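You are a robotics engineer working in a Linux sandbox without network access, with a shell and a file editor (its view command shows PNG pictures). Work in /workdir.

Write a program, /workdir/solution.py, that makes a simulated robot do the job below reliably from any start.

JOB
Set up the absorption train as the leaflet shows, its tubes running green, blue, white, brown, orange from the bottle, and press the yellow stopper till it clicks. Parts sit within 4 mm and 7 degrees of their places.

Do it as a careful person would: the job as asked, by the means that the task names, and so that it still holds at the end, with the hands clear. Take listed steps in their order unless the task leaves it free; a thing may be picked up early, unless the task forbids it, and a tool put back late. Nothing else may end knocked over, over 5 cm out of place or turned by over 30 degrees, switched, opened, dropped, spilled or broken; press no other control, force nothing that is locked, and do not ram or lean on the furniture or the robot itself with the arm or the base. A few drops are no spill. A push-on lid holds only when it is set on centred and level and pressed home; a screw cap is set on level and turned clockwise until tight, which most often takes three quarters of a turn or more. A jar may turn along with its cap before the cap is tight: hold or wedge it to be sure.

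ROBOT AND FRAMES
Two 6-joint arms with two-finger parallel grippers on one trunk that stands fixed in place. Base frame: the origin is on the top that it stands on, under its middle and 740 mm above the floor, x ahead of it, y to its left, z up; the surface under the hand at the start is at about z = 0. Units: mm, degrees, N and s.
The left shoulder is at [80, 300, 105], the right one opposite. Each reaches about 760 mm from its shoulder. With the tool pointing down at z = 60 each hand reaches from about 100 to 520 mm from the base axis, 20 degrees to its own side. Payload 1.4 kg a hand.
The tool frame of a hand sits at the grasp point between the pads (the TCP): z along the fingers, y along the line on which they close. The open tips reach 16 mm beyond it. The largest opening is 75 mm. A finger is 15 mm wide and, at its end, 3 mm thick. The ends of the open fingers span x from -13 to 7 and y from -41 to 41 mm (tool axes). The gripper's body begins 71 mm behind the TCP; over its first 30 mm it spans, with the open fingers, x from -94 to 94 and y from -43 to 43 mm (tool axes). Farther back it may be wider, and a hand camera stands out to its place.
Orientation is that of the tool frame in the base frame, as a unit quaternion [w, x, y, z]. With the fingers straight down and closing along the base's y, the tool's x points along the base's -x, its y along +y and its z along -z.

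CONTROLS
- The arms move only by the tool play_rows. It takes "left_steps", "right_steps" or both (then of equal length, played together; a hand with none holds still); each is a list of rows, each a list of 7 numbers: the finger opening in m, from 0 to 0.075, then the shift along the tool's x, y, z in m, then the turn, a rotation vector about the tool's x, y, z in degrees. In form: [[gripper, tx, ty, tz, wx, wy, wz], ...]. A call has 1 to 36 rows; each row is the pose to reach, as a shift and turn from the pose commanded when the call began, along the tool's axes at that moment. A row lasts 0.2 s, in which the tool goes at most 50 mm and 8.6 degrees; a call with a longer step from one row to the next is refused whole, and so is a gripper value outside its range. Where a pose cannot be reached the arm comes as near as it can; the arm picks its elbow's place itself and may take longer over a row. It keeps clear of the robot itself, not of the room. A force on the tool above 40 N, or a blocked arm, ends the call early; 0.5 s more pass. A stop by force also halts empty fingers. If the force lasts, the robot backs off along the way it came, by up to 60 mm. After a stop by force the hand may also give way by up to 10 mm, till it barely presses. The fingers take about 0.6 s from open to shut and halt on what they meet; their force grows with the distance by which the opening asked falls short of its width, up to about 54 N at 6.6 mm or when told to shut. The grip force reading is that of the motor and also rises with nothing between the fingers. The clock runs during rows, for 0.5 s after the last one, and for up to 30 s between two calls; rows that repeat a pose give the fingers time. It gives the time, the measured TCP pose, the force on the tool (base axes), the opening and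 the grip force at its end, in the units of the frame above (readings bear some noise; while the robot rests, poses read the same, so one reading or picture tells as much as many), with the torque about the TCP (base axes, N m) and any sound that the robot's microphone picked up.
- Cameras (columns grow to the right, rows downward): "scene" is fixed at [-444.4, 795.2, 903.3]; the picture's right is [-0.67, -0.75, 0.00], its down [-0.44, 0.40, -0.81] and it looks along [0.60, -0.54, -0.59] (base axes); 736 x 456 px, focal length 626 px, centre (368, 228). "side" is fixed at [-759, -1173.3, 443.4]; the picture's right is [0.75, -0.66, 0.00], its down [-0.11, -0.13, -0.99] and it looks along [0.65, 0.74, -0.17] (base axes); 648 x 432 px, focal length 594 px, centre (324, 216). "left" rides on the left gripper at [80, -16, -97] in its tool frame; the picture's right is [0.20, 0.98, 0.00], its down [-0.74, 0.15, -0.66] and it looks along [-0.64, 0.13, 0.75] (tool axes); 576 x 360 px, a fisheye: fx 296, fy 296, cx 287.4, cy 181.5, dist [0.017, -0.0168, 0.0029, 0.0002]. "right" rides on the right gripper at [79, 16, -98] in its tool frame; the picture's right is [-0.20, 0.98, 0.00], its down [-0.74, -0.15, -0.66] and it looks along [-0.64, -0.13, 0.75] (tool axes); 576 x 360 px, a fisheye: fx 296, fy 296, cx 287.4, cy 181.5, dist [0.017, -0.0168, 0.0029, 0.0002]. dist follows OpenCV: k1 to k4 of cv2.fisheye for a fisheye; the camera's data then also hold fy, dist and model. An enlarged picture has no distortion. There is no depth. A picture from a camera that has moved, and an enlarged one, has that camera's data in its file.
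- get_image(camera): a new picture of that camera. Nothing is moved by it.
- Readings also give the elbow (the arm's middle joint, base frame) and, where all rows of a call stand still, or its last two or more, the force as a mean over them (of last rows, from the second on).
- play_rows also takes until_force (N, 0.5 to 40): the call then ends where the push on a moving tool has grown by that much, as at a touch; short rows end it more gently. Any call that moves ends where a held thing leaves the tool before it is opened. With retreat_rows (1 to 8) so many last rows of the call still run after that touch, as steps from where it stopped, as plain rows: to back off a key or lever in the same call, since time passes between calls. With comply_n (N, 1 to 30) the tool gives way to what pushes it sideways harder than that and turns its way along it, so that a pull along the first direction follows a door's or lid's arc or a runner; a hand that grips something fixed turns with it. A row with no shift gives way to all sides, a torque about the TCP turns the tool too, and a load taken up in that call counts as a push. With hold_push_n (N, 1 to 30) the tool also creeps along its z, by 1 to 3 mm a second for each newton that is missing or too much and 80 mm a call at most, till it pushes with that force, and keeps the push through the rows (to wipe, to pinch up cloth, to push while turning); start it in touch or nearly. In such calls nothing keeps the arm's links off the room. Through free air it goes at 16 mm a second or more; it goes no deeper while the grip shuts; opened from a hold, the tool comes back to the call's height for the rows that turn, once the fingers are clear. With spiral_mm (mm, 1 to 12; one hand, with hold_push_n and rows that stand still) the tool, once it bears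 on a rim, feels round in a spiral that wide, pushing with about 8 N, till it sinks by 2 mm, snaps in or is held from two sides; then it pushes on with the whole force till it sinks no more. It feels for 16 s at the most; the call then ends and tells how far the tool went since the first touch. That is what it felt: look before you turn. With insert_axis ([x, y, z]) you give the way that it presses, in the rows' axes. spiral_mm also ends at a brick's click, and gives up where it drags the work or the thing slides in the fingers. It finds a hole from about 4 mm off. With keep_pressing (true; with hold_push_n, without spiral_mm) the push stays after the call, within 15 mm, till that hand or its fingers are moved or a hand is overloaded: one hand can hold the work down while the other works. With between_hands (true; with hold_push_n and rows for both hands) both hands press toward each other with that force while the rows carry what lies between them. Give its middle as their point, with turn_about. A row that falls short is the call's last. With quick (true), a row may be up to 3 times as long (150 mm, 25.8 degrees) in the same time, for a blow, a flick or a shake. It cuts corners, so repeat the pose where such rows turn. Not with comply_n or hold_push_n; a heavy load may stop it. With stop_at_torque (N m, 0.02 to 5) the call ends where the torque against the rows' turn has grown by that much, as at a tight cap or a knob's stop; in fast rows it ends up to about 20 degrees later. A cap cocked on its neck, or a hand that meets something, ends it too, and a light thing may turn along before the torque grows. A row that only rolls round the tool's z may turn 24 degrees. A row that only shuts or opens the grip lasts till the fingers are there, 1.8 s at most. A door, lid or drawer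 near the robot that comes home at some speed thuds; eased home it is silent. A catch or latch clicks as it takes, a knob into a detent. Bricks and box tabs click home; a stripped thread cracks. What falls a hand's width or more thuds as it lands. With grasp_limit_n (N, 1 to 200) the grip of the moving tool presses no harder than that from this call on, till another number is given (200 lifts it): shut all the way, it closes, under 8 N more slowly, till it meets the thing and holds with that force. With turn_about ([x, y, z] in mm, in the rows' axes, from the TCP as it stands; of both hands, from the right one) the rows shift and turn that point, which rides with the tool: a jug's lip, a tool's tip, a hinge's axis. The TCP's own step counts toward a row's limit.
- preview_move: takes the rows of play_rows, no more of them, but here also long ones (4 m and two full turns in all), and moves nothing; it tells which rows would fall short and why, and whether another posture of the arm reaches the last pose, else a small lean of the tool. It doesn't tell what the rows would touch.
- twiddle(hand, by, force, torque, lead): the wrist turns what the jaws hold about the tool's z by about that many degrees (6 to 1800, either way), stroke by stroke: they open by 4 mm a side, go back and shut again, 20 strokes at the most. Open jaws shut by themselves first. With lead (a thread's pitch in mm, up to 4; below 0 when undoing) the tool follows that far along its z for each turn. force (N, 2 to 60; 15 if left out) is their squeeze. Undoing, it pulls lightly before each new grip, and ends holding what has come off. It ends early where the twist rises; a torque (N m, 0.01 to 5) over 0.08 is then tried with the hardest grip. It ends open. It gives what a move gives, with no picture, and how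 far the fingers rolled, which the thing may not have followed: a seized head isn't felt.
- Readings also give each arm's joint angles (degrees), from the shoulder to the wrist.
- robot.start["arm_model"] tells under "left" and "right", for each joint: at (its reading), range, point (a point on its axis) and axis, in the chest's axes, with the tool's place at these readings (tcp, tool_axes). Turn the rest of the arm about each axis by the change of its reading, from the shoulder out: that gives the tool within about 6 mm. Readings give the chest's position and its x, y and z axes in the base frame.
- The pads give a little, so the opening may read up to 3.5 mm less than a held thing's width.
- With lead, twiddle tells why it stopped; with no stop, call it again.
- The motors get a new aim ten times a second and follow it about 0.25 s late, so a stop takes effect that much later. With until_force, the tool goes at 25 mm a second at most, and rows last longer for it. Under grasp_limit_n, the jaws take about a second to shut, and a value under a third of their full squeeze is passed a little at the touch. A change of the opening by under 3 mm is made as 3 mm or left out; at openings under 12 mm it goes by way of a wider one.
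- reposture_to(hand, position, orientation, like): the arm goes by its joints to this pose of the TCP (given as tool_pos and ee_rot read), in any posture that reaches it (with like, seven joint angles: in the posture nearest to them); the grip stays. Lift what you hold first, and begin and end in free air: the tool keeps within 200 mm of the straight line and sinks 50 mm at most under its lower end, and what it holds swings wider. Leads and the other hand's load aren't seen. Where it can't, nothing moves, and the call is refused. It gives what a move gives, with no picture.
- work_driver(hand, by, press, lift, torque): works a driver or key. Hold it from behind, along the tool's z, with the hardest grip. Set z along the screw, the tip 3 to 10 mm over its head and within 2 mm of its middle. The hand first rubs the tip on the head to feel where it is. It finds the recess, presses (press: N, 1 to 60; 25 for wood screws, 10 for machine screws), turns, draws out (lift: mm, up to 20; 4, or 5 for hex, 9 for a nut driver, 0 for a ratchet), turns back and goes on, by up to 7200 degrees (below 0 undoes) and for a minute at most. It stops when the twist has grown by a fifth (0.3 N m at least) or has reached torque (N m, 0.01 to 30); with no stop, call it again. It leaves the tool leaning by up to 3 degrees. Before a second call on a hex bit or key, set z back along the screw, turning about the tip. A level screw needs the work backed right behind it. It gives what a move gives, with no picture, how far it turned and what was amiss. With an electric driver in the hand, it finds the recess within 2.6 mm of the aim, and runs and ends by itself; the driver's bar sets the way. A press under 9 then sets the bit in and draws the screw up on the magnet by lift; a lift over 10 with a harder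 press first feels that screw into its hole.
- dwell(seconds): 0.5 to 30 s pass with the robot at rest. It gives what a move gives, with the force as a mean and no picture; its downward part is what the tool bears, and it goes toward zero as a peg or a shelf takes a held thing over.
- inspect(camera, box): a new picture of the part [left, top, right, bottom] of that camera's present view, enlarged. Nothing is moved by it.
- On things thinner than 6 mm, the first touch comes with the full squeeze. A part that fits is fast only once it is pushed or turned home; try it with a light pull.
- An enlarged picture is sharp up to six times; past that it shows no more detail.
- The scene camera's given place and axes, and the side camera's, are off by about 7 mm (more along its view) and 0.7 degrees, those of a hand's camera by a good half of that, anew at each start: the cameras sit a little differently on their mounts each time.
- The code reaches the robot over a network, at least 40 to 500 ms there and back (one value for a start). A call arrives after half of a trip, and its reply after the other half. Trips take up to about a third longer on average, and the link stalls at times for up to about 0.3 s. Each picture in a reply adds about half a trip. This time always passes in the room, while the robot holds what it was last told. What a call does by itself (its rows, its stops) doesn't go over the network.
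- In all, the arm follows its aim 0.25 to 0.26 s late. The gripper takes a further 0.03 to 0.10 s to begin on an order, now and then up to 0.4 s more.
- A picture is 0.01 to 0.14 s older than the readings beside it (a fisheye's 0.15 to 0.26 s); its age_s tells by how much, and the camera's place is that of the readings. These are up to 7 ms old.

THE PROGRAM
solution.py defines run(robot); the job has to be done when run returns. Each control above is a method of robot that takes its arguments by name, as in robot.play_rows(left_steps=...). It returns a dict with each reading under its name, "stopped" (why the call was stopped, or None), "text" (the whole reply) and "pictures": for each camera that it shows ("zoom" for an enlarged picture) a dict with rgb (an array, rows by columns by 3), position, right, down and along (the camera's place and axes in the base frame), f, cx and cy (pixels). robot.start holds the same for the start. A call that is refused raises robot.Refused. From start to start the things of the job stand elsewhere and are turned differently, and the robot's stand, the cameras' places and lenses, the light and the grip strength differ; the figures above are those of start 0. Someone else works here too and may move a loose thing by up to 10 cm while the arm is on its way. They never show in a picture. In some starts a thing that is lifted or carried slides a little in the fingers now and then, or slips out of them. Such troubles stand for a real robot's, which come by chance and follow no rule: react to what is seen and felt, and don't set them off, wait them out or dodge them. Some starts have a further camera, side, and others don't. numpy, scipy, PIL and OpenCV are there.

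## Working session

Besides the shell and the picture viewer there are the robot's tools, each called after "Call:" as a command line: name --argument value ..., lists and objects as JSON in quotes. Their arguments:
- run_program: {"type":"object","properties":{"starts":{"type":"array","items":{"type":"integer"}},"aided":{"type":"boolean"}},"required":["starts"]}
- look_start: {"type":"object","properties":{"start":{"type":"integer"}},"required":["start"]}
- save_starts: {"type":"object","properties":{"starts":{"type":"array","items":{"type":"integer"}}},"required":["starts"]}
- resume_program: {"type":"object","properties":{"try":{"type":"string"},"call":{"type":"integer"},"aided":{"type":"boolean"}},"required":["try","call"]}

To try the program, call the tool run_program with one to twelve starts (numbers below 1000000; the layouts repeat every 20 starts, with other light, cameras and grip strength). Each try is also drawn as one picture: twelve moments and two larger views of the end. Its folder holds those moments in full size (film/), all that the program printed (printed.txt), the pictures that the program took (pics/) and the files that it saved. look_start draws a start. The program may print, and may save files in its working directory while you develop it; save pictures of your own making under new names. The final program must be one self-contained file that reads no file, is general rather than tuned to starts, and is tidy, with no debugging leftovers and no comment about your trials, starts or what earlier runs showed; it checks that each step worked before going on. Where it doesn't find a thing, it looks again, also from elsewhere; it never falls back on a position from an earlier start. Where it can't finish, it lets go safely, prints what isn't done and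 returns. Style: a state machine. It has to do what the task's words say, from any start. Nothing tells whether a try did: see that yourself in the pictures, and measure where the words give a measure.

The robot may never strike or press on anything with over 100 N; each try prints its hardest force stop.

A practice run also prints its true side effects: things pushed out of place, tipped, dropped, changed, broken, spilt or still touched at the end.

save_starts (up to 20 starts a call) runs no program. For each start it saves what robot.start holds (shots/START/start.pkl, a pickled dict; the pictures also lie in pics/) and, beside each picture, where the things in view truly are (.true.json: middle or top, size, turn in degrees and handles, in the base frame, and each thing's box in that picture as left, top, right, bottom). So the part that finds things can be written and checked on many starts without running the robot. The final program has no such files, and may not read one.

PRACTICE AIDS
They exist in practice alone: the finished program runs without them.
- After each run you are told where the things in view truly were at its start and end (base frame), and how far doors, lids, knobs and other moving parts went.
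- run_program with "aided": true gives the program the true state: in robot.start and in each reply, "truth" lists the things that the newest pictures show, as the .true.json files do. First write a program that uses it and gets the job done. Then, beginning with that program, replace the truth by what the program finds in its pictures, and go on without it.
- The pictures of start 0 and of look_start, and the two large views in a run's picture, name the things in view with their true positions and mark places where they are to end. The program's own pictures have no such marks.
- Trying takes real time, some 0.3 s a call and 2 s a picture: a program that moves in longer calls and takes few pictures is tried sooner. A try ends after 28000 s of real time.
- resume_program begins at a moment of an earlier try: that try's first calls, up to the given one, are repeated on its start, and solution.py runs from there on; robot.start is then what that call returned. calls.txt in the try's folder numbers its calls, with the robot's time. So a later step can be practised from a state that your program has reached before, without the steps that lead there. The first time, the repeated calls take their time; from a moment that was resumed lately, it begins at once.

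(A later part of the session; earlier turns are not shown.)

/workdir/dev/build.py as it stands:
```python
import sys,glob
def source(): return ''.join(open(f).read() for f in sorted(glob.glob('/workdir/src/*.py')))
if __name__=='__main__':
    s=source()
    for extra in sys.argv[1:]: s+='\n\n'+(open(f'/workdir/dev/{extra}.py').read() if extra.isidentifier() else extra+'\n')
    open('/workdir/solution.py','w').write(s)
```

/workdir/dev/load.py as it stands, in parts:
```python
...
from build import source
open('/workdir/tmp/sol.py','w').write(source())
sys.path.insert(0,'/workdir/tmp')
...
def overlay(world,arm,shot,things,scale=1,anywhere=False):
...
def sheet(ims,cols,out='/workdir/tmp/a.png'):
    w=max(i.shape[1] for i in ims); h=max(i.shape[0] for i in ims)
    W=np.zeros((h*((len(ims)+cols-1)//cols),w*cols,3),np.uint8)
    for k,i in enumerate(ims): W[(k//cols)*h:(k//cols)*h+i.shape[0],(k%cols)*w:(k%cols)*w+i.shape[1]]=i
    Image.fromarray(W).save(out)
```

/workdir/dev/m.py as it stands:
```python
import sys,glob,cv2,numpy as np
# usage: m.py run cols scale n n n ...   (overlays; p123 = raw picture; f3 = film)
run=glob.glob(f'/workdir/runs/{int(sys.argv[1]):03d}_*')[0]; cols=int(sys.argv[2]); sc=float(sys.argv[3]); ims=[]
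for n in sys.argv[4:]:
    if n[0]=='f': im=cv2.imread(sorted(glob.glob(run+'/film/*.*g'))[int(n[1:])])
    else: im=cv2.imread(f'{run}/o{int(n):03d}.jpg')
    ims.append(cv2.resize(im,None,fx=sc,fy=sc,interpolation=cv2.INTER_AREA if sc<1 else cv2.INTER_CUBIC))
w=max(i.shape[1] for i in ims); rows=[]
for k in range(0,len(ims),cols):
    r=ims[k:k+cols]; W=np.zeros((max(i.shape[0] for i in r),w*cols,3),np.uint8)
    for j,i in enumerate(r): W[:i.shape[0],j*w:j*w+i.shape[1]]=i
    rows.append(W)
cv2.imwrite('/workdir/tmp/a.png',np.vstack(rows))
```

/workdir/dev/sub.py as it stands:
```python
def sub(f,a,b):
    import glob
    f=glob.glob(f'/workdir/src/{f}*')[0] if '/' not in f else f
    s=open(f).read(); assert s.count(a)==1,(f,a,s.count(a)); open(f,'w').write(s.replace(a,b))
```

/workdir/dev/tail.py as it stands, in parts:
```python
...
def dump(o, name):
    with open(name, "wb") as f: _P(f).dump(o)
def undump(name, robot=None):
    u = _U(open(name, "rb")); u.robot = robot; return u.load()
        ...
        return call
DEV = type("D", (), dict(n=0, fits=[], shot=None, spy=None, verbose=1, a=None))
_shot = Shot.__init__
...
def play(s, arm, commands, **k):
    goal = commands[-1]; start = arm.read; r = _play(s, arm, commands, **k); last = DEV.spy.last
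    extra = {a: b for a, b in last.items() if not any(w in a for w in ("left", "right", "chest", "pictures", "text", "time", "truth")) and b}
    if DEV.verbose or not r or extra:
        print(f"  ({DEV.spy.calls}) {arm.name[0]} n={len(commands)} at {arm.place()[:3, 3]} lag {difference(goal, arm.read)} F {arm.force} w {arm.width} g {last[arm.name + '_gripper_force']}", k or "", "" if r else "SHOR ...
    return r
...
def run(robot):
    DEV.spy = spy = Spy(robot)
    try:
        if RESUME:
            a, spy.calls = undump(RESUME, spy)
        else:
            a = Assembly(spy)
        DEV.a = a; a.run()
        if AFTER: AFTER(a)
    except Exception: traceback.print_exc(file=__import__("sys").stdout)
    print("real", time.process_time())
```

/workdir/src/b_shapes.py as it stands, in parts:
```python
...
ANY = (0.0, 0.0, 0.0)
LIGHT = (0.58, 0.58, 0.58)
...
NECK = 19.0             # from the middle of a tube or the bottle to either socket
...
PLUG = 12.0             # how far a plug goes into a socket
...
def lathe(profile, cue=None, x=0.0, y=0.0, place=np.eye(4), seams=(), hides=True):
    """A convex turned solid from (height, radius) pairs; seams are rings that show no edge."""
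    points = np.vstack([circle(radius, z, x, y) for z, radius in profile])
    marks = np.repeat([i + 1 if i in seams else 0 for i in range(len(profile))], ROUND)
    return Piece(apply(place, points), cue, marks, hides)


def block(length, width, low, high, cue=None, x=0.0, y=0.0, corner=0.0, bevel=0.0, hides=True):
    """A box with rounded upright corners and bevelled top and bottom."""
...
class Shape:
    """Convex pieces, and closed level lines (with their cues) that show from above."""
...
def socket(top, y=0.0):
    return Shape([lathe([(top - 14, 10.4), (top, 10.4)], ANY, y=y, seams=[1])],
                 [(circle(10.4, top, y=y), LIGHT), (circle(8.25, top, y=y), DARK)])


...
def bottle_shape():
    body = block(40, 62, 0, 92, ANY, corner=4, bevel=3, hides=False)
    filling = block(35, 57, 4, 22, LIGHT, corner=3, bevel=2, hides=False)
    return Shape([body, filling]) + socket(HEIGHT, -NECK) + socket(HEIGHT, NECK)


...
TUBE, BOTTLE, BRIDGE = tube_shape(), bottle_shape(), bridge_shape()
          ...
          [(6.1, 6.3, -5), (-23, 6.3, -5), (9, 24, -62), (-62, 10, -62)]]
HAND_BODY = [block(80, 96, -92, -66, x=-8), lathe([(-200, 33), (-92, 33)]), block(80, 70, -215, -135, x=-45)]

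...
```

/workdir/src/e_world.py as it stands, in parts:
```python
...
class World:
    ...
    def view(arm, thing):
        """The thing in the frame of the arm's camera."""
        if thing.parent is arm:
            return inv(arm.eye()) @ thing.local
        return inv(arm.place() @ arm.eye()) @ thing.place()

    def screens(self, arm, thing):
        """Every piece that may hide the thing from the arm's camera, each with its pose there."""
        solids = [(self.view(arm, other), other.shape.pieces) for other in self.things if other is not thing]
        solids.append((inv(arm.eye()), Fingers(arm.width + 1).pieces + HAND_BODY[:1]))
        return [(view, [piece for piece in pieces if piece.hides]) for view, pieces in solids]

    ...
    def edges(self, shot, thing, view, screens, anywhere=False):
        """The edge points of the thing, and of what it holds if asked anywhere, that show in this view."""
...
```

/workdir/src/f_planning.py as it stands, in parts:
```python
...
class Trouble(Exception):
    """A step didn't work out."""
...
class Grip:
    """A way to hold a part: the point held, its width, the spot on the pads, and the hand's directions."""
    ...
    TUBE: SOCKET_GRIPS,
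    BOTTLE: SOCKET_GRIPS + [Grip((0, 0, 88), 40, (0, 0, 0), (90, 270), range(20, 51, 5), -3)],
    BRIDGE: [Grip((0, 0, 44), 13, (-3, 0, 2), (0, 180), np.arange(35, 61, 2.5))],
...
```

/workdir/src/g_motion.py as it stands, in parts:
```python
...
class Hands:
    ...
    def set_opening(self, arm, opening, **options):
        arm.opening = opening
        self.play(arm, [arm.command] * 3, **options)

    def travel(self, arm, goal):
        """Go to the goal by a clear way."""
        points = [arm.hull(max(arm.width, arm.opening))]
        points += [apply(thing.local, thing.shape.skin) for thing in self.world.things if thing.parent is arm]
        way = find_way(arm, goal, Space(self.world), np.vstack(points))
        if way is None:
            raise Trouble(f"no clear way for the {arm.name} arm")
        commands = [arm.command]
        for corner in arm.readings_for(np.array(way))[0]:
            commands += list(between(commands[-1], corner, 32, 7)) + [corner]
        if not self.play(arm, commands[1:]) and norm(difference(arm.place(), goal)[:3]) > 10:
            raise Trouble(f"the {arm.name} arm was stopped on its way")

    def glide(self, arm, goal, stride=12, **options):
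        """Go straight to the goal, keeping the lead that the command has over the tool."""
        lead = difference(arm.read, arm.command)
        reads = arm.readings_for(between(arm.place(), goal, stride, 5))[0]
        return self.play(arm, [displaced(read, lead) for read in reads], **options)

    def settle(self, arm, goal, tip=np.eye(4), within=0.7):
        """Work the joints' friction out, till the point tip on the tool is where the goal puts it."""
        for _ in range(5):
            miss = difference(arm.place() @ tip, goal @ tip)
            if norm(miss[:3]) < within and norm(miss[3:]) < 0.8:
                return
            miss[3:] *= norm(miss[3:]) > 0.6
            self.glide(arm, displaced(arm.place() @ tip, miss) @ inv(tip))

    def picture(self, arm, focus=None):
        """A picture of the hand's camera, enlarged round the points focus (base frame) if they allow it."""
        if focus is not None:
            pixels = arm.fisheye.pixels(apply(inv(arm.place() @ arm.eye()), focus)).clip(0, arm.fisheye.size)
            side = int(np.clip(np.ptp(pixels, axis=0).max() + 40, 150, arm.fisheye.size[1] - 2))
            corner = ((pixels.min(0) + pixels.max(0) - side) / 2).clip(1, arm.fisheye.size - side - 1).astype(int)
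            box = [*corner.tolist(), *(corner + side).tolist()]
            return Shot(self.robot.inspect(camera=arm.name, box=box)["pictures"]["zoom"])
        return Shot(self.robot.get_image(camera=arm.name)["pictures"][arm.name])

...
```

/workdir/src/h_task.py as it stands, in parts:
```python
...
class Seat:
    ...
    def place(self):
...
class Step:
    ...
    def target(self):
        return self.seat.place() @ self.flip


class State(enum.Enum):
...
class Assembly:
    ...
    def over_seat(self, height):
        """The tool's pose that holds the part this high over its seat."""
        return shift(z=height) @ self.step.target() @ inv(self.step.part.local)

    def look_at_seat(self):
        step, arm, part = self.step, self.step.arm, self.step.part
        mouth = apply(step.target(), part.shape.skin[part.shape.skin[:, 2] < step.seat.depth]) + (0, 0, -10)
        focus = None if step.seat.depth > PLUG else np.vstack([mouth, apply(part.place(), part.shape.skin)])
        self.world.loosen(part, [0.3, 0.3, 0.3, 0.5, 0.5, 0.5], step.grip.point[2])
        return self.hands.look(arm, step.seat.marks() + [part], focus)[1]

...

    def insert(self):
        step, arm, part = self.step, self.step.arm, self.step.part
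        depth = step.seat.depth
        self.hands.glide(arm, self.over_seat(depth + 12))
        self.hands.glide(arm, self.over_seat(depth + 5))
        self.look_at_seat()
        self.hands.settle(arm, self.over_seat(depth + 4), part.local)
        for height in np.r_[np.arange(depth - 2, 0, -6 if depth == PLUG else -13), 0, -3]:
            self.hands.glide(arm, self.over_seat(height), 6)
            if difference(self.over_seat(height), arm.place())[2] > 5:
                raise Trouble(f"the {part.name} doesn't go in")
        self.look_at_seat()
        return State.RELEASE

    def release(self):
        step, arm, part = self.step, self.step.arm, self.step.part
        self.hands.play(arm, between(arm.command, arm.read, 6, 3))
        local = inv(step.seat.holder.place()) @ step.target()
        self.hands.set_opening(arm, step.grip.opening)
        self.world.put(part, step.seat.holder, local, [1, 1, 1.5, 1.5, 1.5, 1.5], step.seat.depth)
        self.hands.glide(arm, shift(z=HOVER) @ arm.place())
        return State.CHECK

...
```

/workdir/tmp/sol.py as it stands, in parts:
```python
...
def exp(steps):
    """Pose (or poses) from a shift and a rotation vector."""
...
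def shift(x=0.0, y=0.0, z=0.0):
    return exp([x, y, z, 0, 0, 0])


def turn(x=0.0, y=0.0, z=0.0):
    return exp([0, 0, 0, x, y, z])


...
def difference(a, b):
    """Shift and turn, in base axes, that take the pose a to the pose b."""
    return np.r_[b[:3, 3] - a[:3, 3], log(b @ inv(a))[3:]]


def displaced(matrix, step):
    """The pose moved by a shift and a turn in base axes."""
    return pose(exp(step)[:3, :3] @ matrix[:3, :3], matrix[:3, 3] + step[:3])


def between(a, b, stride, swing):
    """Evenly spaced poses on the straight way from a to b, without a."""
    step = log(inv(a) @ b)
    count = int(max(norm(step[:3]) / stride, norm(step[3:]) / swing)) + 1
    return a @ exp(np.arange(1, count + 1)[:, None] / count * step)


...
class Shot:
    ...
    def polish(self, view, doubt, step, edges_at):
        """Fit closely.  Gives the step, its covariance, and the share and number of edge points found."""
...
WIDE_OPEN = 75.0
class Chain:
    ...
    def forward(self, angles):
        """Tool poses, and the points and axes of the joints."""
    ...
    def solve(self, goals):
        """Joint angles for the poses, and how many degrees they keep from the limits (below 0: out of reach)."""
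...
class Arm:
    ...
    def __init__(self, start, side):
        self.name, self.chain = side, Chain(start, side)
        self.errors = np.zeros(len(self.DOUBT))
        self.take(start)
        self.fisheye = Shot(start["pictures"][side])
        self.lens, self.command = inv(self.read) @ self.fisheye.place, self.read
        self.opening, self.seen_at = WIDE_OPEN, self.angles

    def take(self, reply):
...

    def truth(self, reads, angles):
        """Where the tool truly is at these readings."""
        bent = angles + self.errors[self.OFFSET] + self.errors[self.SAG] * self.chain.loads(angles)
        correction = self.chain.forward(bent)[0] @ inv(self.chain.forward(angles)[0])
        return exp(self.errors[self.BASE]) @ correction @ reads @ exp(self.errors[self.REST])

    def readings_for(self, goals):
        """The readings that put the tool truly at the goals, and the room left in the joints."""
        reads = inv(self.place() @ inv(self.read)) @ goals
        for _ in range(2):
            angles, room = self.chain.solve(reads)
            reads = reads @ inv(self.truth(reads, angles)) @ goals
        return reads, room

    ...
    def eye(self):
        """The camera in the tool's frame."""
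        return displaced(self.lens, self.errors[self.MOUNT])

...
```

View /workdir/tmp/a.png

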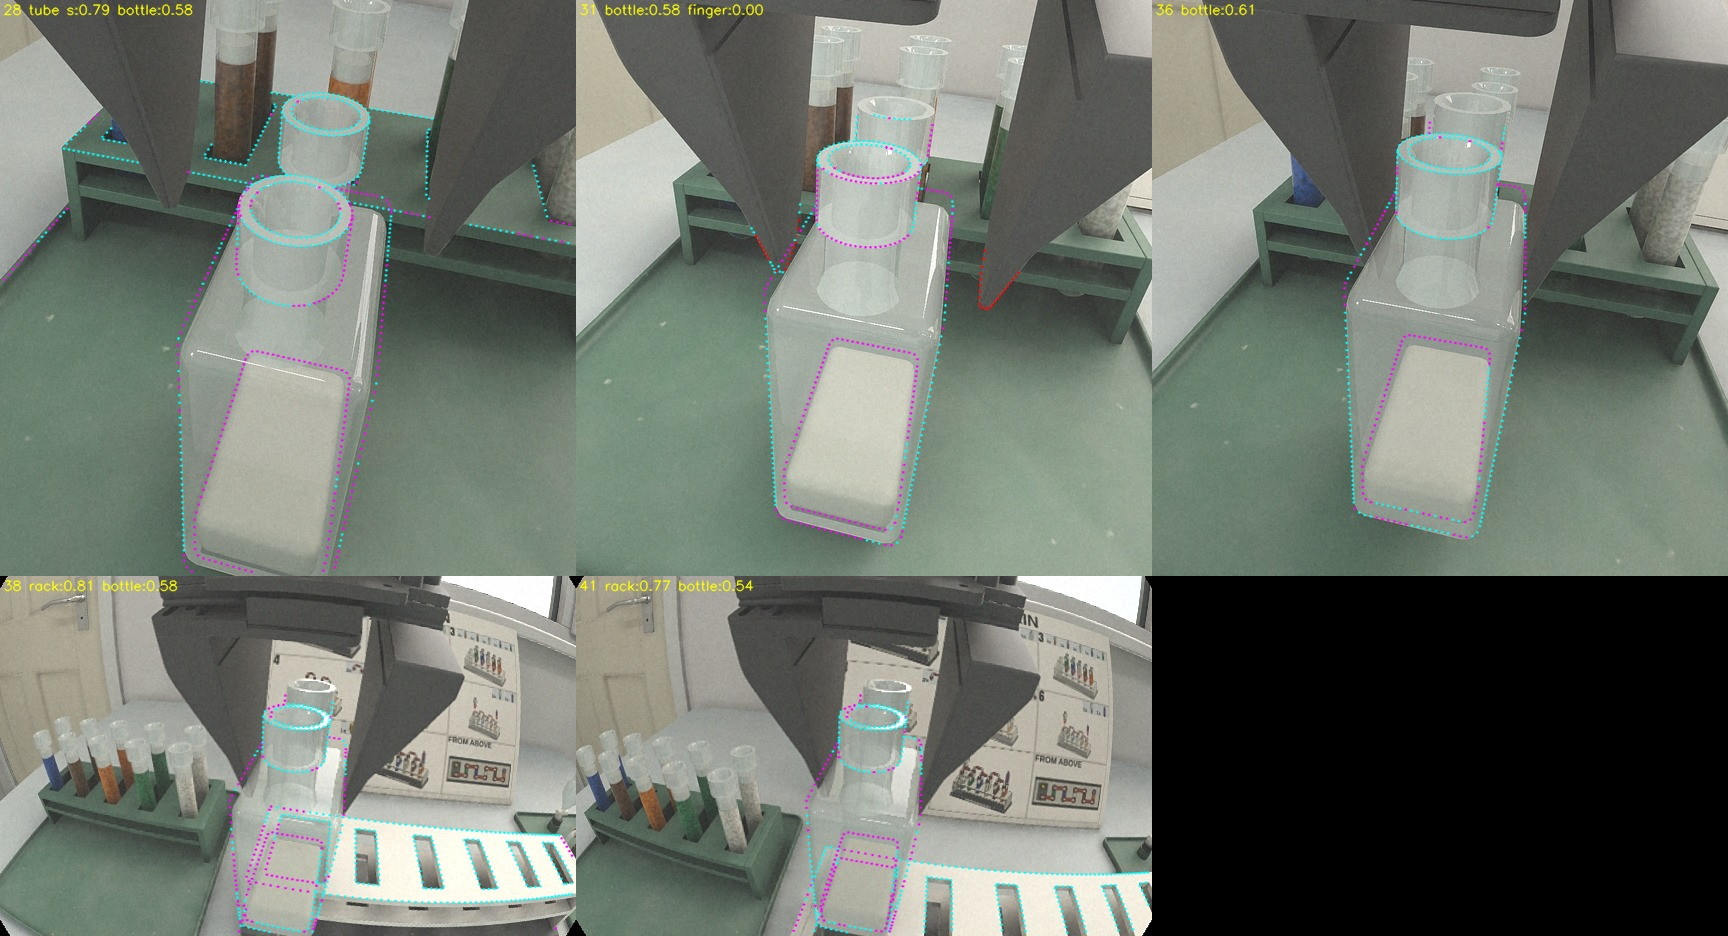

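```bash
cd /workdir && python3 - <<'E'
s=open('dev/load.py').read()
s=s.replace("write(source())","write(source()+'\\n\\n'+open('/workdir/dev/tail.py').read())")
s+='''
def rundir(n): return glob.glob(f'/workdir/runs/{int(n):03d}_*')[0]
def getlook(run,n): return sol.undump(f'{rundir(run)}/look{n:03d}.pkl')
def getstate(run,n): return sol.undump(f'{rundir(run)}/state{n:03d}.pkl')[0]
def named(a,name): return [t for t in a.world.things if t.name.startswith(name)]
def fitshape(cases,make,p,steps,rounds=3,doubt=np.diag([2,2,2,1.5,1.5,1.5])**2):
    """cases: (world,arm,shot,thing); coordinate descent on shape parameters"""
    views=[w.view(a,t) for w,a,sh,t in cases]; scr=[w.screens(a,t) for w,a,sh,t in cases]
    def merit(p,keep=False):
        S=make(**p); tot=[]
        for k,(w,a,sh,t) in enumerate(cases):
            t.shape=S; at=lambda v:w.edges(sh,t,v,scr[k])
            st,_,share,n=sh.polish(views[k],doubt,np.zeros(6),at); tot.append(share)
            if keep: views[k]=views[k]@exp(st)
        return np.mean(tot)
    best=merit(p,True); steps=dict(steps)
    for r in range(rounds):
        for k,s in steps.items():
            c=[(merit({**p,k:p[k]+s*m}),m) for m in(-3,-2,-1,1,2,3)]
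            v,m=max(c)
            if v>best: p[k]=round(p[k]+s*m,2); best=merit(p,True)
        steps={k:s*.6 for k,s in steps.items()}; print(round(best,3),p)
    S=make(**p); ims=[]
    for k,(w,a,sh,t) in enumerate(cases):
        t.shape=S; t.local=t.local@inv(w.view(a,t))@views[k]; ims.append(overlay(w,a,sh,[t]))
    return ims
'''
open('dev/load.py','w').write(s)
E
cat > tmp/f1.py <<'E'
import sys; sys.path.insert(0,'dev')
from load import *
cases=[]
for n in(28,31,36,8,10):
    a,arm,sh=getlook(7,n); t=named(a,'bottle')[0]
    if n==8: t.local=named(getstate(7,26),'bottle')[0].local
    cases.append((a.world,arm,sh,t))
def make(H,c,b,fl,fw,f0,f1,fc,fb,nr):
    return Shape([block(40,62,0,H,ANY,corner=c,bevel=min(b,c),hides=False),block(fl,fw,f0,f1,LIGHT,corner=fc,bevel=min(fb,fc),hides=False)]+[lathe([(H,nr),(106,nr)],ANY,y=y,seams=[0,1],hides=False) for y in(-19,19)])+socket(120,-19)+socket(120,19)
ims=fitshape(cases,make,dict(H=86,c=4,b=3,fl=34,fw=56,f0=3,f1=20,fc=3,fb=2.5,nr=8),dict(H=1,f1=1,f0=.7,fl=.7,fw=.7,c=.7,b=.7,fc=.6,fb=.6,nr=.3))
sheet(ims[:3],3)
E
python3 tmp/f1.py
```

```text
0.798 {'H': 87, 'c': 4.7, 'b': 3, 'fl': 34, 'fw': 56, 'f0': 3, 'f1': 18, 'fc': 3.6, 'fb': 2.5, 'nr': 8.6}
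0.809 {'H': 86.4, 'c': 4.7, 'b': 3, 'fl': 34, 'fw': 56.42, 'f0': 3.42, 'f1': 18, 'fc': 4.32, 'fb': 2.86, 'nr': 8.6}
0.816 {'H': 86.76, 'c': 4.7, 'b': 3.25, 'fl': 34, 'fw': 56.42, 'f0': 3.42, 'f1': 18.36, 'fc': 4.1, 'fb': 2.86, 'nr': 8.6}
```

View /workdir/tmp/a.png

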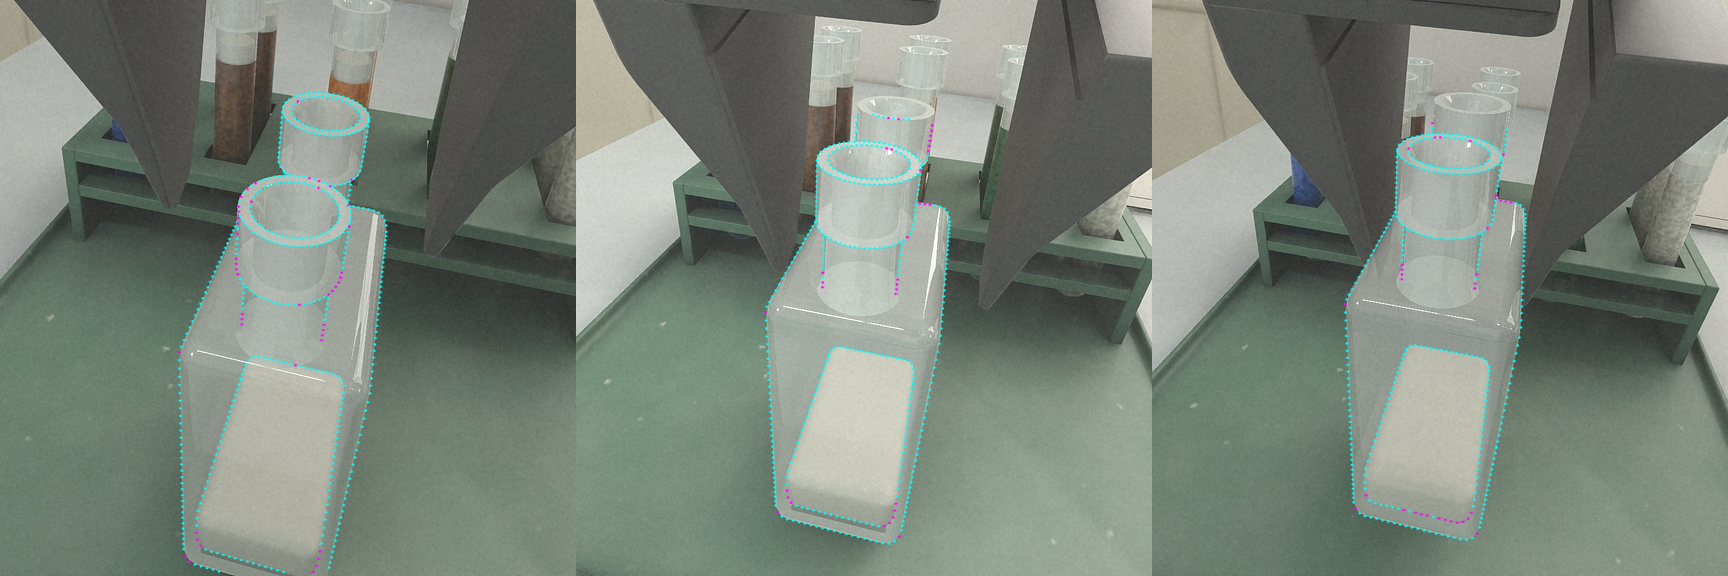

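```bash
cd /workdir && python3 - <<'E'
import sys; sys.path.insert(0,'/workdir/dev')
from sub import sub
sub('b_','''    body = block(40, 62, 0, 92, ANY, corner=4, bevel=3, hides=False)
    filling = block(35, 57, 4, 22, LIGHT, corner=3, bevel=2, hides=False)
    return Shape([body, filling]) +''','''    body = block(40, 62, 0, 86.3, ANY, corner=4.4, bevel=3.5, hides=False)
    filling = block(34, 56.2, 3.2, 18.2, LIGHT, corner=4, bevel=3, hides=False)
    necks = [lathe([(92, 8.5), (106, 8.5)], ANY, y=y, seams=[0, 1], hides=False) for y in (-NECK, NECK)]
    return Shape([body, filling] + necks) +''')
sub('b_','block(80, 96, -92, -66, x=-8)','block(70, 96, -95, -71, x=-10)')
sub('f_','Grip((0, 0, 88), 40','Grip((0, 0, 85), 40')
sub('/workdir/dev/tail.py','''        DEV.a = a; a.run()
''','''        DEV.a = a
        if "experiment" in globals(): experiment(a)
        else: a.run()
''')
sub('/workdir/dev/tail.py','''    print("real"''','''    pickle.dump(DEV.moves, open("moves.pkl", "wb"))
    print("real"''')
sub('/workdir/dev/tail.py','fits=[], shot=None','fits=[], moves=[], shot=None')
sub('/workdir/dev/tail.py','''    extra = {''','''    DEV.moves.append((DEV.spy.calls, arm.name, goal, arm.read, arm.force, r))
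    extra = {''')
E
cat > dev/exp.py <<'E'
RESUME='/workdir/runs/007_start0/state038.pkl'
def experiment(a):
    h,arm=a.hands,a.left; DEV.verbose=0
    np.set_printoptions(precision=2)
    q0=arm.chain.solve(arm.command[None])[0][0]
    def go(q,n=1):
        h.play(arm,[arm.chain.forward(q[None])[0][0]]*n); r=arm.chain.solve(arm.read[None])[0][0]
        print('cmd',q-q0,'got',r-q0,'lag',r-q,'J',arm.angles-q0,'F',arm.force)
    for s in (0,.2,.4,.6,.8,1,1.5,2,1.8,1.6,1.4,1.2,1,.8,.6,.4,0,-1,-.5,0,0,0):
        go(q0+s*np.array([1,-1,-1,1,1,1]))
    go(q0,10)
    for s in (3,0,-1,2,1,1.5):
        go(q0+s*np.array([1,-1,-1,1,1,1]))
    for g in (1,2,3): h.play(arm,[arm.command@shift(x=0.3*g)]); print(arm.read[:3,3],arm.command[:3,3])
E
python3 dev/build.py tail exp
```

```text
(no output)
```

Call:
resume_program --try "007_start0" --call 38

```text
start 0: the program ran to its end; ended at 108 s after 32 calls; force stops 0; side effects: at bottle is still touched; picture: runs/008_start0/film.png
truly, at the start (base frame, mm): absorption rack middle [319.0, 65.0, 41.0], turned -92.0 degrees; two-necked bottle middle [265.0, 389.0, 64.0], turned -88.0 degrees; green absorption tube middle [388.0, 348.0, 63.0], turned -88.0 degrees; blue absorption tube middle [382.0, 486.0, 63.0], turned -88.0 degrees; white absorption tube middle [390.0, 302.0, 63.0], turned -88.0 degrees; brown absorption tube middle [384.0, 440.0, 63.0], turned -88.0 degrees; orange absorption tube middle [386.0, 394.0, 63.0], turned -88.0 degrees; glass bridge middle [270.0, -202.0, 30.0], turned -90.0 degrees; glass bridge middle [270.0, -318.0, 30.0], turned -90.0 degrees; glass bridge middle [330.0, -202.0, 30.0], turned -90.0 degrees; glass bridge middle [330.0, -318.0, 30.0],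 turned -90.0 degrees; glass bridge middle [390.0, -202.0, 30.0], turned -90.0 degrees; guard tube middle [450.0, -310.0, 49.0], turned -90.0 degrees; dropping funnel middle [450.0, -210.0, 57.0], turned -90.0 degrees; funnel stopper middle [390.0, -318.0, 21.0], turned 90.0 degrees; bridge tray middle [355.0, -260.0, 9.0], turned -90.0 degrees
truly, at the end (base frame, mm): absorption rack middle [319.0, 65.0, 41.0], turned -92.0 degrees; two-necked bottle middle [271.0, 192.0, 164.0], turned -93.0 degrees; green absorption tube middle [388.0, 348.0, 63.0], turned -88.0 degrees; blue absorption tube middle [382.0, 486.0, 63.0], turned -88.0 degrees; white absorption tube middle [390.0, 302.0, 63.0], turned -88.0 degrees; brown absorption tube middle [384.0, 440.0, 63.0], turned -88.0 degrees; orange absorption tube middle [386.0, 394.0, 63.0], turned -88.0 degrees; glass bridge middle [270.0, -202.0, 30.0], turned -90.0 degrees; glass bridge middle [270.0, -318.0, 30.0], turned -90.0 degrees; glass bridge middle [330.0, -202.0, 30.0], turned -90.0 degrees; glass bridge middle [330.0, -318.0, 30.0], turned -90.0 degrees; glass bridge middle [390.0, -202.0, 30.0], turned -90.0 degrees; guard tube middle [450.0, -310.0, 49.0], turned -90.0 degrees; dropping funnel middle [450.0, -210.0, 57.0], turned -90.0 degrees; funnel stopper middle [390.0, -318.0, 21.0], turned 90.0 degrees; absorption tube tray middle [335.0, 392.0, 27.0], turned -88.0 degrees
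[ 0.73 -0.22 -0.38  1.03  0.79  0.91] lag [0.33 0.18 0.02 0.63 0.39 0.51] J [ 0.77 -0.17 -0.44  1.03  0.78  0.95] F [ 1.4  0.  -1.3]
cmd [0. 0. 0. 0. 0. 0.] got [ 0.03 -0.12 -0.01  0.64  0.13 -0.05] lag [ 0.03 -0.12 -0.01  0.64  0.13 -0.05] J [-0.03 -0.07 -0.14  0.73  0.08 -0.15] F [-1.  -0.1 -0.2]
cmd [-1.  1.  1. -1. -1. -1.] got [-1.1   0.64  1.29 -0.71 -0.8  -0.78] lag [-0.1  -0.36  0.29  0.29  0.2   0.22] J [-1.03  0.73  1.16 -0.67 -0.82 -0.85] F [0.2 0.2 1. ]
cmd [-0.5  0.5  0.5 -0.5 -0.5 -0.5] got [-0.63  0.77  0.95 -0.36 -0.49 -0.34] lag [-0.13  0.27  0.45  0.14  0.01  0.16] J [-0.73  0.83  0.86 -0.27 -0.52 -0.35] F [ 0.7 -0.5  0.8]
cmd [0. 0. 0. 0. 0. 0.] got [-0.12  0.51  0.33  0.14 -0.23 -0.12] lag [-0.12  0.51  0.33  0.14 -0.23 -0.12] J [-0.13  0.63  0.26  0.23 -0.22 -0.15] F [ 3.2 -0.5  0.9]
cmd [0. 0. 0. 0. 0. 0.] got [-0.19  0.58  0.22  0.23 -0.41 -0.28] lag [-0.19  0.58  0.22  0.23 -0.41 -0.28] J [-0.23  0.63  0.16  0.23 -0.32 -0.15] F [-0.5  0.2 -1.9]
cmd [0. 0. 0. 0. 0. 0.] got [-0.19  0.58  0.22  0.23 -0.41 -0.28] lag [-0.19  0.58  0.22  0.23 -0.41 -0.28] J [-0.23  0.63  0.16  0.23 -0.32 -0.15] F [ 0.  -0.3 -1.5]
cmd [0. 0. 0. 0. 0. 0.] got [-0.19  0.59  0.19  0.25 -0.41 -0.28] lag [-0.19  0.59  0.19  0.25 -0.41 -0.28] J [-0.13  0.63  0.16  0.23 -0.32 -0.15] F [ 0.1  0.5 -2.3]
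cmd [ 3. -3. -3.  3.  3.  3.] got [ 2.69 -3.04 -2.13  2.7   2.49  2.61] lag [-0.31 -0.04  0.87 -0.3  -0.51 -0.39] J [ 2.57 -2.97 -2.24  2.83  2.48  2.55] F [ 2.  -0.7  1. ]
cmd [0. 0. 0. 0. 0. 0.] got [-0.09  0.16  0.11  0.7   0.06  0.11] lag [-0.09  0.16  0.11  0.7   0.06  0.11] J [-0.03  0.13  0.16  0.63  0.08  0.15] F [-0.4  0.2 -1.1]
cmd [-1.  1.  1. -1. -1. -1.] got [-1.14  1.    1.13 -0.56 -0.87 -1.13] lag [-0.14  0.    0.13  0.44  0.13 -0.13] J [-1.13  0.93  1.16 -0.57 -0.92 -1.15] F [-0.6  0.1 -0.7]
cmd [ 2. -2. -2.  2.  2.  2.] got [ 1.67 -1.92 -0.8   1.67  1.43  1.41] lag [-0.33  0.08  1.2  -0.33 -0.57 -0.59] J [ 1.67 -1.87 -0.84  1.63  1.38  1.45] F [-0.3  1.  -3.1]
cmd [ 1. -1. -1.  1.  1.  1.] got [ 1.36 -1.53 -0.21  1.06  1.15  1.05] lag [ 0.36 -0.53  0.79  0.06  0.15  0.05] J [ 1.37 -1.47 -0.34  1.13  1.28  1.15] F [ 0.6 -0.6  0.5]
cmd [ 1.5 -1.5 -1.5  1.5  1.5  1.5] got [ 1.63 -1.67 -0.18  1.22  1.5   1.51] lag [ 0.13 -0.17  1.32 -0.28  0.    0.01] J [ 1.57 -1.57 -0.24  1.33  1.48  1.55] F [ 1.4  0.2 -0.5]
[273.2 201.1 186.2] [275.84 200.11 191.46]
[272.9 200.5 186.8] [275.28 200.17 191.28]
[272.4 199.5 187. ] [274.43 200.26 191.  ]
real 0.60009588
```

```bash
cd /workdir && head -n 20 runs/008_start0/printed.txt | cut -c1-125
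```

```text
cmd [0. 0. 0. 0. 0. 0.] got [ 0.16 -0.31  1.46 -0.61 -0.09  0.11] lag [ 0.16 -0.31  1.46 -0.61 -0.09  0.11] J [ 0.07 -0.27  1
cmd [ 0.2 -0.2 -0.2  0.2  0.2  0.2] got [ 0.06 -0.16  0.71 -0.17 -0.16  0.13] lag [-0.14  0.04  0.91 -0.37 -0.36 -0.07] J [-0
cmd [ 0.4 -0.4 -0.4  0.4  0.4  0.4] got [ 0.22 -0.26  0.32  0.43 -0.19  0.07] lag [-0.18  0.14  0.72  0.03 -0.59 -0.33] J [ 0
cmd [ 0.6 -0.6 -0.6  0.6  0.6  0.6] got [ 0.52 -0.31  0.26  0.5   0.28  0.31] lag [-0.08  0.29  0.86 -0.1  -0.32 -0.29] J [ 0
cmd [ 0.8 -0.8 -0.8  0.8  0.8  0.8] got [ 0.3  -0.41 -0.27  0.82  0.15  0.43] lag [-0.5   0.39  0.53  0.02 -0.65 -0.37] J [ 0
cmd [ 1. -1. -1.  1.  1.  1.] got [ 0.75 -0.76 -0.18  0.78  0.62  0.56] lag [-0.25  0.24  0.82 -0.22 -0.38 -0.44] J [ 0.77 -0
cmd [ 1.5 -1.5 -1.5  1.5  1.5  1.5] got [ 1.36 -1.43 -0.78  1.35  1.03  1.41] lag [-0.14  0.07  0.72 -0.15 -0.47 -0.09] J [ 1
cmd [ 2. -2. -2.  2.  2.  2.] got [ 1.86 -1.52 -1.49  2.26  1.49  1.62] lag [-0.14  0.48  0.51  0.26 -0.51 -0.38] J [ 1.97 -1
cmd [ 1.8 -1.8 -1.8  1.8  1.8  1.8] got [ 1.82 -1.56 -1.5   2.24  1.64  1.67] lag [ 0.02  0.24  0.3   0.44 -0.16 -0.13] J [ 1
cmd [ 1.6 -1.6 -1.6  1.6  1.6  1.6] got [ 1.94 -1.57 -1.11  1.89  1.68  1.79] lag [0.34 0.03 0.49 0.29 0.08 0.19] J [ 1.87 -1
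cmd [ 1.4 -1.4 -1.4  1.4  1.4  1.4] got [ 1.61 -1.35 -1.28  2.08  1.44  1.39] lag [ 0.21  0.05  0.12  0.68  0.04 -0.01] J [ 1
cmd [ 1.2 -1.2 -1.2  1.2  1.2  1.2] got [ 1.57 -1.35 -1.05  1.7   1.37  1.35] lag [ 0.37 -0.15  0.15  0.5   0.17  0.15] J [ 1
cmd [ 1. -1. -1.  1.  1.  1.] got [ 1.28 -1.02 -1.18  1.75  1.05  1.13] lag [ 0.28 -0.02 -0.18  0.75  0.05  0.13] J [ 1.27 -0
cmd [ 0.8 -0.8 -0.8  0.8  0.8  0.8] got [ 0.71 -1.02 -0.57  1.34  0.7   0.85] lag [-0.09 -0.22  0.23  0.54 -0.1   0.05] J [ 0
cmd [ 0.6 -0.6 -0.6  0.6  0.6  0.6] got [ 0.79 -0.9  -0.42  1.12  0.82  0.91] lag [ 0.19 -0.3   0.18  0.52  0.22  0.31] J [ 0
cmd [ 0.4 -0.4 -0.4  0.4  0.4  0.4] got [ 0.73 -0.22 -0.38  1.03  0.79  0.91] lag [0.33 0.18 0.02 0.63 0.39 0.51] J [ 0.77 -0
cmd [0. 0. 0. 0. 0. 0.] got [ 0.03 -0.12 -0.01  0.64  0.13 -0.05] lag [ 0.03 -0.12 -0.01  0.64  0.13 -0.05] J [-0.03 -0.07 -0
cmd [-1.  1.  1. -1. -1. -1.] got [-1.1   0.64  1.29 -0.71 -0.8  -0.78] lag [-0.1  -0.36  0.29  0.29  0.2   0.22] J [-1.03  0
cmd [-0.5  0.5  0.5 -0.5 -0.5 -0.5] got [-0.63  0.77  0.95 -0.36 -0.49 -0.34] lag [-0.13  0.27  0.45  0.14  0.01  0.16] J [-0
cmd [0. 0. 0. 0. 0. 0.] got [-0.12  0.51  0.33  0.14 -0.23 -0.12] lag [-0.12  0.51  0.33  0.14 -0.23 -0.12] J [-0.13  0.63  0
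```

```bash
cd /workdir && python3 - <<'E'
import sys; sys.path.insert(0,'/workdir/dev')
from sub import sub
s=open('src/g_motion.py').read()
a=s.index('        commands = [arm.command]\n'); b=s.index('    def picture(')
s=s[:a]+'''        commands = [arm.command]
        for corner in arm.readings_for(np.array(way))[0]:
            corner = displaced(corner, arm.lead)
            commands += list(between(commands[-1], corner, 32, 7)) + [corner]
        if self.play(arm, commands[1:]):
            arm.learn_lead()
        elif norm(difference(arm.place(), goal)[:3]) > 10:
            raise Trouble(f"the {arm.name} arm was stopped on its way")

    def guide(self, arm, goals, stride=8, **options):
        """Command the tool straight from goal to goal.  What it meets holds it back, as on a spring."""
        commands = [arm.command]
        for read in arm.readings_for(np.array(goals))[0]:
            commands += list(between(commands[-1], displaced(read, arm.lead), stride, 3))
        return self.play(arm, commands[1:], **options)

    def glide(self, arm, goal):
        """Go straight to the goal through free air."""
        if self.guide(arm, between(arm.place(), goal, 40, 20), 14):
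            arm.learn_lead()

    def settle(self, arm, goal, tip=np.eye(4), within=1.0):
        """Work the joints' friction out, till the point tip on the tool is where the goal puts it."""
        for _ in range(5):
            miss = difference(arm.place() @ tip, goal @ tip)
            if norm(miss[:3]) < within and norm(miss[3:]) < within:
                return
            self.glide(arm, goal)

'''+s[b:]
open('src/g_motion.py','w').write(s)
sub('d_','''        self.opening, self.seen_at = WIDE_OPEN, self.angles
''','''        self.opening, self.seen_at, self.lead = WIDE_OPEN, self.angles, np.zeros(6)
''')
sub('d_','''    def truth(self''','''    def learn_lead(self):
        """Note by how much the command has to lead the tool in free air."""
        self.lead = self.lead + 0.65 * (difference(self.read, self.command) - self.lead)

    def truth(self''')
s=open('src/h_task.py').read()
a=s.index('    def insert(self):'); b=s.index('        local = inv(step.seat.holder')
s=s[:a]+'''    def corner_first(self, height, inset, lean):
        """The tool's pose that holds the bottle with one corner low and set in from its pocket's corner."""
        corner = np.array([20.0, -31.0, 0.0])
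        tipped = shift(*corner - inset * np.sign(corner)) @ turn(x=lean, y=lean) @ shift(*-corner)
        return shift(z=height) @ self.step.seat.place() @ tipped @ self.step.flip @ inv(self.step.part.local)

    def height(self):
        """How high the held part is over its seat."""
        return (inv(self.step.target()) @ self.step.part.place())[2, 3]

    def insert(self):
        step, arm, part = self.step, self.step.arm, self.step.part
        depth = step.seat.depth
        self.hands.glide(arm, self.over_seat(depth + 12))
        self.look_at_seat()
        if part.shape is BOTTLE:
            self.hands.settle(arm, self.corner_first(depth + 4, 2.8, 5), part.local)
            self.hands.guide(arm, [self.corner_first(depth - 6, 2.8, 5)], 3)
            print(self.height())
            self.hands.guide(arm, [self.corner_first(depth - 7, -4, 5), self.corner_first(depth - 16, -4, 4)], 2)
            print(self.height())
            self.hands.guide(arm, [self.corner_first(depth - 22, 0, 0)], 2)
        else:
            self.hands.settle(arm, self.over_seat(depth + 3), part.local)
            self.hands.guide(arm, [self.over_seat(max(depth - 22, 0))], 4)
        print(self.height())
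        if self.height() > depth - 7:
            raise Trouble(f"the {part.name} doesn't go in")
        self.hands.guide(arm, [self.over_seat(15), self.over_seat(-8)] if depth > PLUG else [self.over_seat(-8)])
        print(self.height())
        self.look_at_seat()
        print(self.height())
        return State.RELEASE

    def release(self):
        step, arm, part = self.step, self.step.arm, self.step.part
        self.hands.guide(arm, [shift(z=-2) @ arm.place()])
'''+s[b:]
s=s.replace('''        self.hands.set_opening(arm, step.grip.opening)
''','''        self.hands.set_opening(arm, step.grip.opening)
        arm.lead = np.zeros(6)
''')
open('src/h_task.py','w').write(s)
E
cat > dev/exp.py <<'E'
RESUME='/workdir/runs/007_start0/state026.pkl'
def experiment(a):
    for arm in a.world.arms: arm.lead=np.zeros(6)
    a.run()
E
python3 dev/build.py tail exp
```

```text
(no output)
```

Call:
resume_program --try "007_start0" --call 26

```text
start 0: the program ran to its end; ended at 91 s after 25 calls; force stops 0; side effects: at bottle is still touched; picture: runs/009_start0/film.png
truly, at the start (base frame, mm): absorption rack middle [319.0, 65.0, 41.0], turned -92.0 degrees; two-necked bottle middle [265.0, 389.0, 64.0], turned -88.0 degrees; green absorption tube middle [388.0, 348.0, 63.0], turned -88.0 degrees; blue absorption tube middle [382.0, 486.0, 63.0], turned -88.0 degrees; white absorption tube middle [390.0, 302.0, 63.0], turned -88.0 degrees; brown absorption tube middle [384.0, 440.0, 63.0], turned -88.0 degrees; orange absorption tube middle [386.0, 394.0, 63.0], turned -88.0 degrees; glass bridge middle [270.0, -202.0, 30.0], turned -90.0 degrees; glass bridge middle [270.0, -318.0, 30.0], turned -90.0 degrees; glass bridge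 middle [330.0, -202.0, 30.0], turned -90.0 degrees; glass bridge middle [330.0, -318.0, 30.0], turned -90.0 degrees; glass bridge middle [390.0, -202.0, 30.0], turned -90.0 degrees; guard tube middle [450.0, -310.0, 49.0], turned -90.0 degrees; dropping funnel middle [450.0, -210.0, 57.0], turned -90.0 degrees; funnel stopper middle [390.0, -318.0, 21.0], turned 90.0 degrees; bridge tray middle [355.0, -260.0, 9.0], turned -90.0 degrees
truly, at the end (base frame, mm): absorption rack middle [319.0, 65.0, 41.0], turned -92.0 degrees; two-necked bottle middle [328.0, 188.0, 141.0], turned -91.0 degrees; green absorption tube middle [388.0, 348.0, 63.0], turned -88.0 degrees; blue absorption tube middle [382.0, 486.0, 63.0], turned -88.0 degrees; white absorption tube middle [390.0, 302.0, 63.0], turned -88.0 degrees; brown absorption tube middle [384.0, 440.0, 63.0], turned -88.0 degrees; orange absorption tube middle [386.0, 394.0, 63.0], turned -88.0 degrees; glass bridge middle [270.0, -202.0, 30.0], turned -90.0 degrees; glass bridge middle [270.0, -318.0, 30.0], turned -90.0 degrees; glass bridge middle [330.0, -202.0, 30.0], turned -90.0 degrees; glass bridge middle [330.0, -318.0, 30.0], turned -90.0 degrees; glass bridge middle [390.0, -202.0, 30.0], turned -90.0 degrees; guard tube middle [450.0, -310.0, 49.0], turned -90.0 degrees; dropping funnel middle [450.0, -210.0, 57.0], turned -90.0 degrees; funnel stopper middle [390.0, -318.0, 21.0], turned 90.0 degrees; absorption tube tray middle [335.0, 392.0, 27.0], turned -88.0 degrees
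32) l n=1 at [251.6 377.7 119.2] lag [-1.2 -0.4 -1.3 -0.1  0.4  0.1] F [ 0.7 -0.4  0. ] w 37.1 g 0.2   
  (33) l n=1 at [251.7 377.4 119.2] lag [-1.4 -0.9 -2.2 -0.1  0.6  0. ] F [-0.8 -0.7 -0.1] w 37.1 g 0.2   
  (34) l n=1 at [252.  378.1 119.6] lag [-1.4 -0.8 -2.7 -0.2  0.6 -0.1] F [-1.2 -1.3 -1.4] w 37.1 g 0.1   
  (35) l n=1 at [252.9 379.6 121.8] lag [-0.5  0.8 -1.2  0.   0.3 -0.1] F [-0.1 -1.8 -1.9] w 37.1 g 0.0   
  (36) l n=1 at [252.9 379.4 121.8] lag [ 0.1  1.6 -0.5  0.1  0.1 -0.1] F [0.8 0.1 0.3] w 37.1 g 0.0   
  (37) l n=3 at [252.6 378.6 121.8] lag [-0.2  0.8 -0.4 -0.1  0.3 -0.1] F [-1.   0.1 -0.5] w 20.6 g 26.7 {'grasp_limit_n': 30}  
== lift bottle call 37 t=67.0
  (38) l n=2 at [252.3 377.6 138.8] lag [-0.6 -0.1 -3.7 -0.2  0.8 -0.2] F [-2.9 -1.2 -5. ] w 20.6 g 26.0   
    [39] l bottle 0.67 d=[-1.3  1.5  0.3  0.5  0.1 -1. ]
== carry bottle call 39 t=68.3
  (40) l n=9 at [264.8 213.5 215.3] lag [-4.8 -0.2 -0.4 -0.3  1.  -0.2] F [-0.4  0.  -1.4] w 20.6 g 26.5   
    [41] l rack 0.70 d=[ 2.9  0.4 -0.2  0.1 -0.1 -0.1]
    [41] l bottle 0.68 d=[ 0.2  0.1 -0.2 -0.  -0.  -0.1]
== insert bottle call 41 t=73.9
  (42) l n=4 at [302.8 185.1 208. ] lag [-6.2  0.9 -3.7  0.2  1.7 -0.3] F [-2.5  0.6 -4.8] w 20.6 g 26.0   
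    [43] l rack 0.75 d=[ 0.2 -0.4  0.3 -0.1  0.  -0. ]
    [43] l bottle 0.63 d=[-0.1  0.1 -0.1  0.   0.1  0. ]
  (44) l n=3 at [300.4 176.8 204.1] lag [-2.7  0.4 -3.6  0.1  1.5 -0.2] F [-0.3  1.7 -2.3] w 20.6 g 27.0   
  (45) l n=1 at [299.6 176.9 204.7] lag [-1.8  0.3 -3.4  0.1  1.2 -0.2] F [-0.2 -0.4 -0.8] w 20.6 g 26.2   
  (46) l n=1 at [298.7 177.2 205.6] lag [-1.6  0.4 -2.6  0.   1.2 -0.2] F [ 2.3 -0.4 -0.1] w 20.6 g 26.3   
  (47) l n=1 at [298.  177.1 206.1] lag [-1.6  0.3 -1.6  0.   1.  -0.3] F [0.8 0.1 0.2] w 20.6 g 26.8   
  (48) l n=1 at [296.6 177.5 203.6] lag [-3.   0.7 -3.3  0.   1.  -0.4] F [ 0.8 -0.1  0.6] w 20.6 g 26.5   
  (49) l n=4 at [297.4 176.4 199.9] lag [-2.9 -0.2  2.2 -0.1  0.6 -0.2] F [-0.4  1.   1.8] w 20.6 g 26.9   
69.78039607551332
  (50) l n=10 at [302.8 171.3 199.2] lag [ 7.9 -0.7 10.9 -0.8 -3.1  0.2] F [-1.   0.4  4.5] w 20.6 g 26.2   
70.46934495080858
  (51) l n=9 at [313.6 176.4 198.1] lag [ 6.2 -7.  17.  -2.1 -4.3 -0.5] F [-2.8 -1.6  7.8] w 20.6 g 26.6   
67.64601916844269
insert: the bottle doesn't go in
== give_up bottle call 51 t=91.0
Not done: bottle, green tube, blue tube, white tube, brown tube, orange tube, bridge, bridge, bridge, bridge, bridge, guard tube, funnel, stopper
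real 4.60594788
```

```bash
cd /workdir && head -n 14 runs/009_start0/printed.txt | cut -c1-170; python3 dev/m.py 9 3 1 28 31 39 41 43; ls runs/009_start0/film
```

```text
== approach bottle call 26 t=0
  (27) l n=12 at [251.7 382.3 151.4] lag [ 0.7  2.3  0.6  0.5 -0.5  0.3] F [-0.1  0.1  0.3] w 37.1 g 0.0   
    [28] l tube stand 0.82 d=[ 1.7  2.6 -0.5  0.6  0.4 -0.2]
    [28] l bottle 0.64 d=[ 0.4  2.5  0.4  0.   0.1 -0.5]
   grasp az -36 tilt 25 point [  0. -19. 113.]
== grasp bottle call 28 t=54.6
  (29) l n=1 at [251.4 376.7 150.9] lag [-0.4  0.3  0.9 -0.   0.1  0.1] F [-1.8 -0.2  0. ] w 37.1 g 0.0   
  (30) l n=3 at [251.5 377.  119.1] lag [-1.  -0.1 -0.3 -0.1  0.2 -0. ] F [0.5 1.  1.1] w 37.1 g 0.0   
    [31] l bottle 0.70 d=[-1.5  0.1  0.3  0.3  0.  -0.2]
    [31] l fingers 0.86 d=[-0.  0.  0.  0.  0.  0.]
  (32) l n=1 at [251.6 377.7 119.2] lag [-1.2 -0.4 -1.3 -0.1  0.4  0.1] F [ 0.7 -0.4  0. ] w 37.1 g 0.2   
  (33) l n=1 at [251.7 377.4 119.2] lag [-1.4 -0.9 -2.2 -0.1  0.6  0. ] F [-0.8 -0.7 -0.1] w 37.1 g 0.2   
  (34) l n=1 at [252.  378.1 119.6] lag [-1.4 -0.8 -2.7 -0.2  0.6 -0.1] F [-1.2 -1.3 -1.4] w 37.1 g 0.1   
  (35) l n=1 at [252.9 379.6 121.8] lag [-0.5  0.8 -1.2  0.   0.3 -0.1] F [-0.1 -1.8 -1.9] w 37.1 g 0.0   
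00_0s.png
01_6s.png
02_19s.png
03_24s.png
04_38s.png
05_45s.png
06_57s.png
07_63s.png
08_74s.png
09_79s.png
10_91s.png
11_91s.png
```

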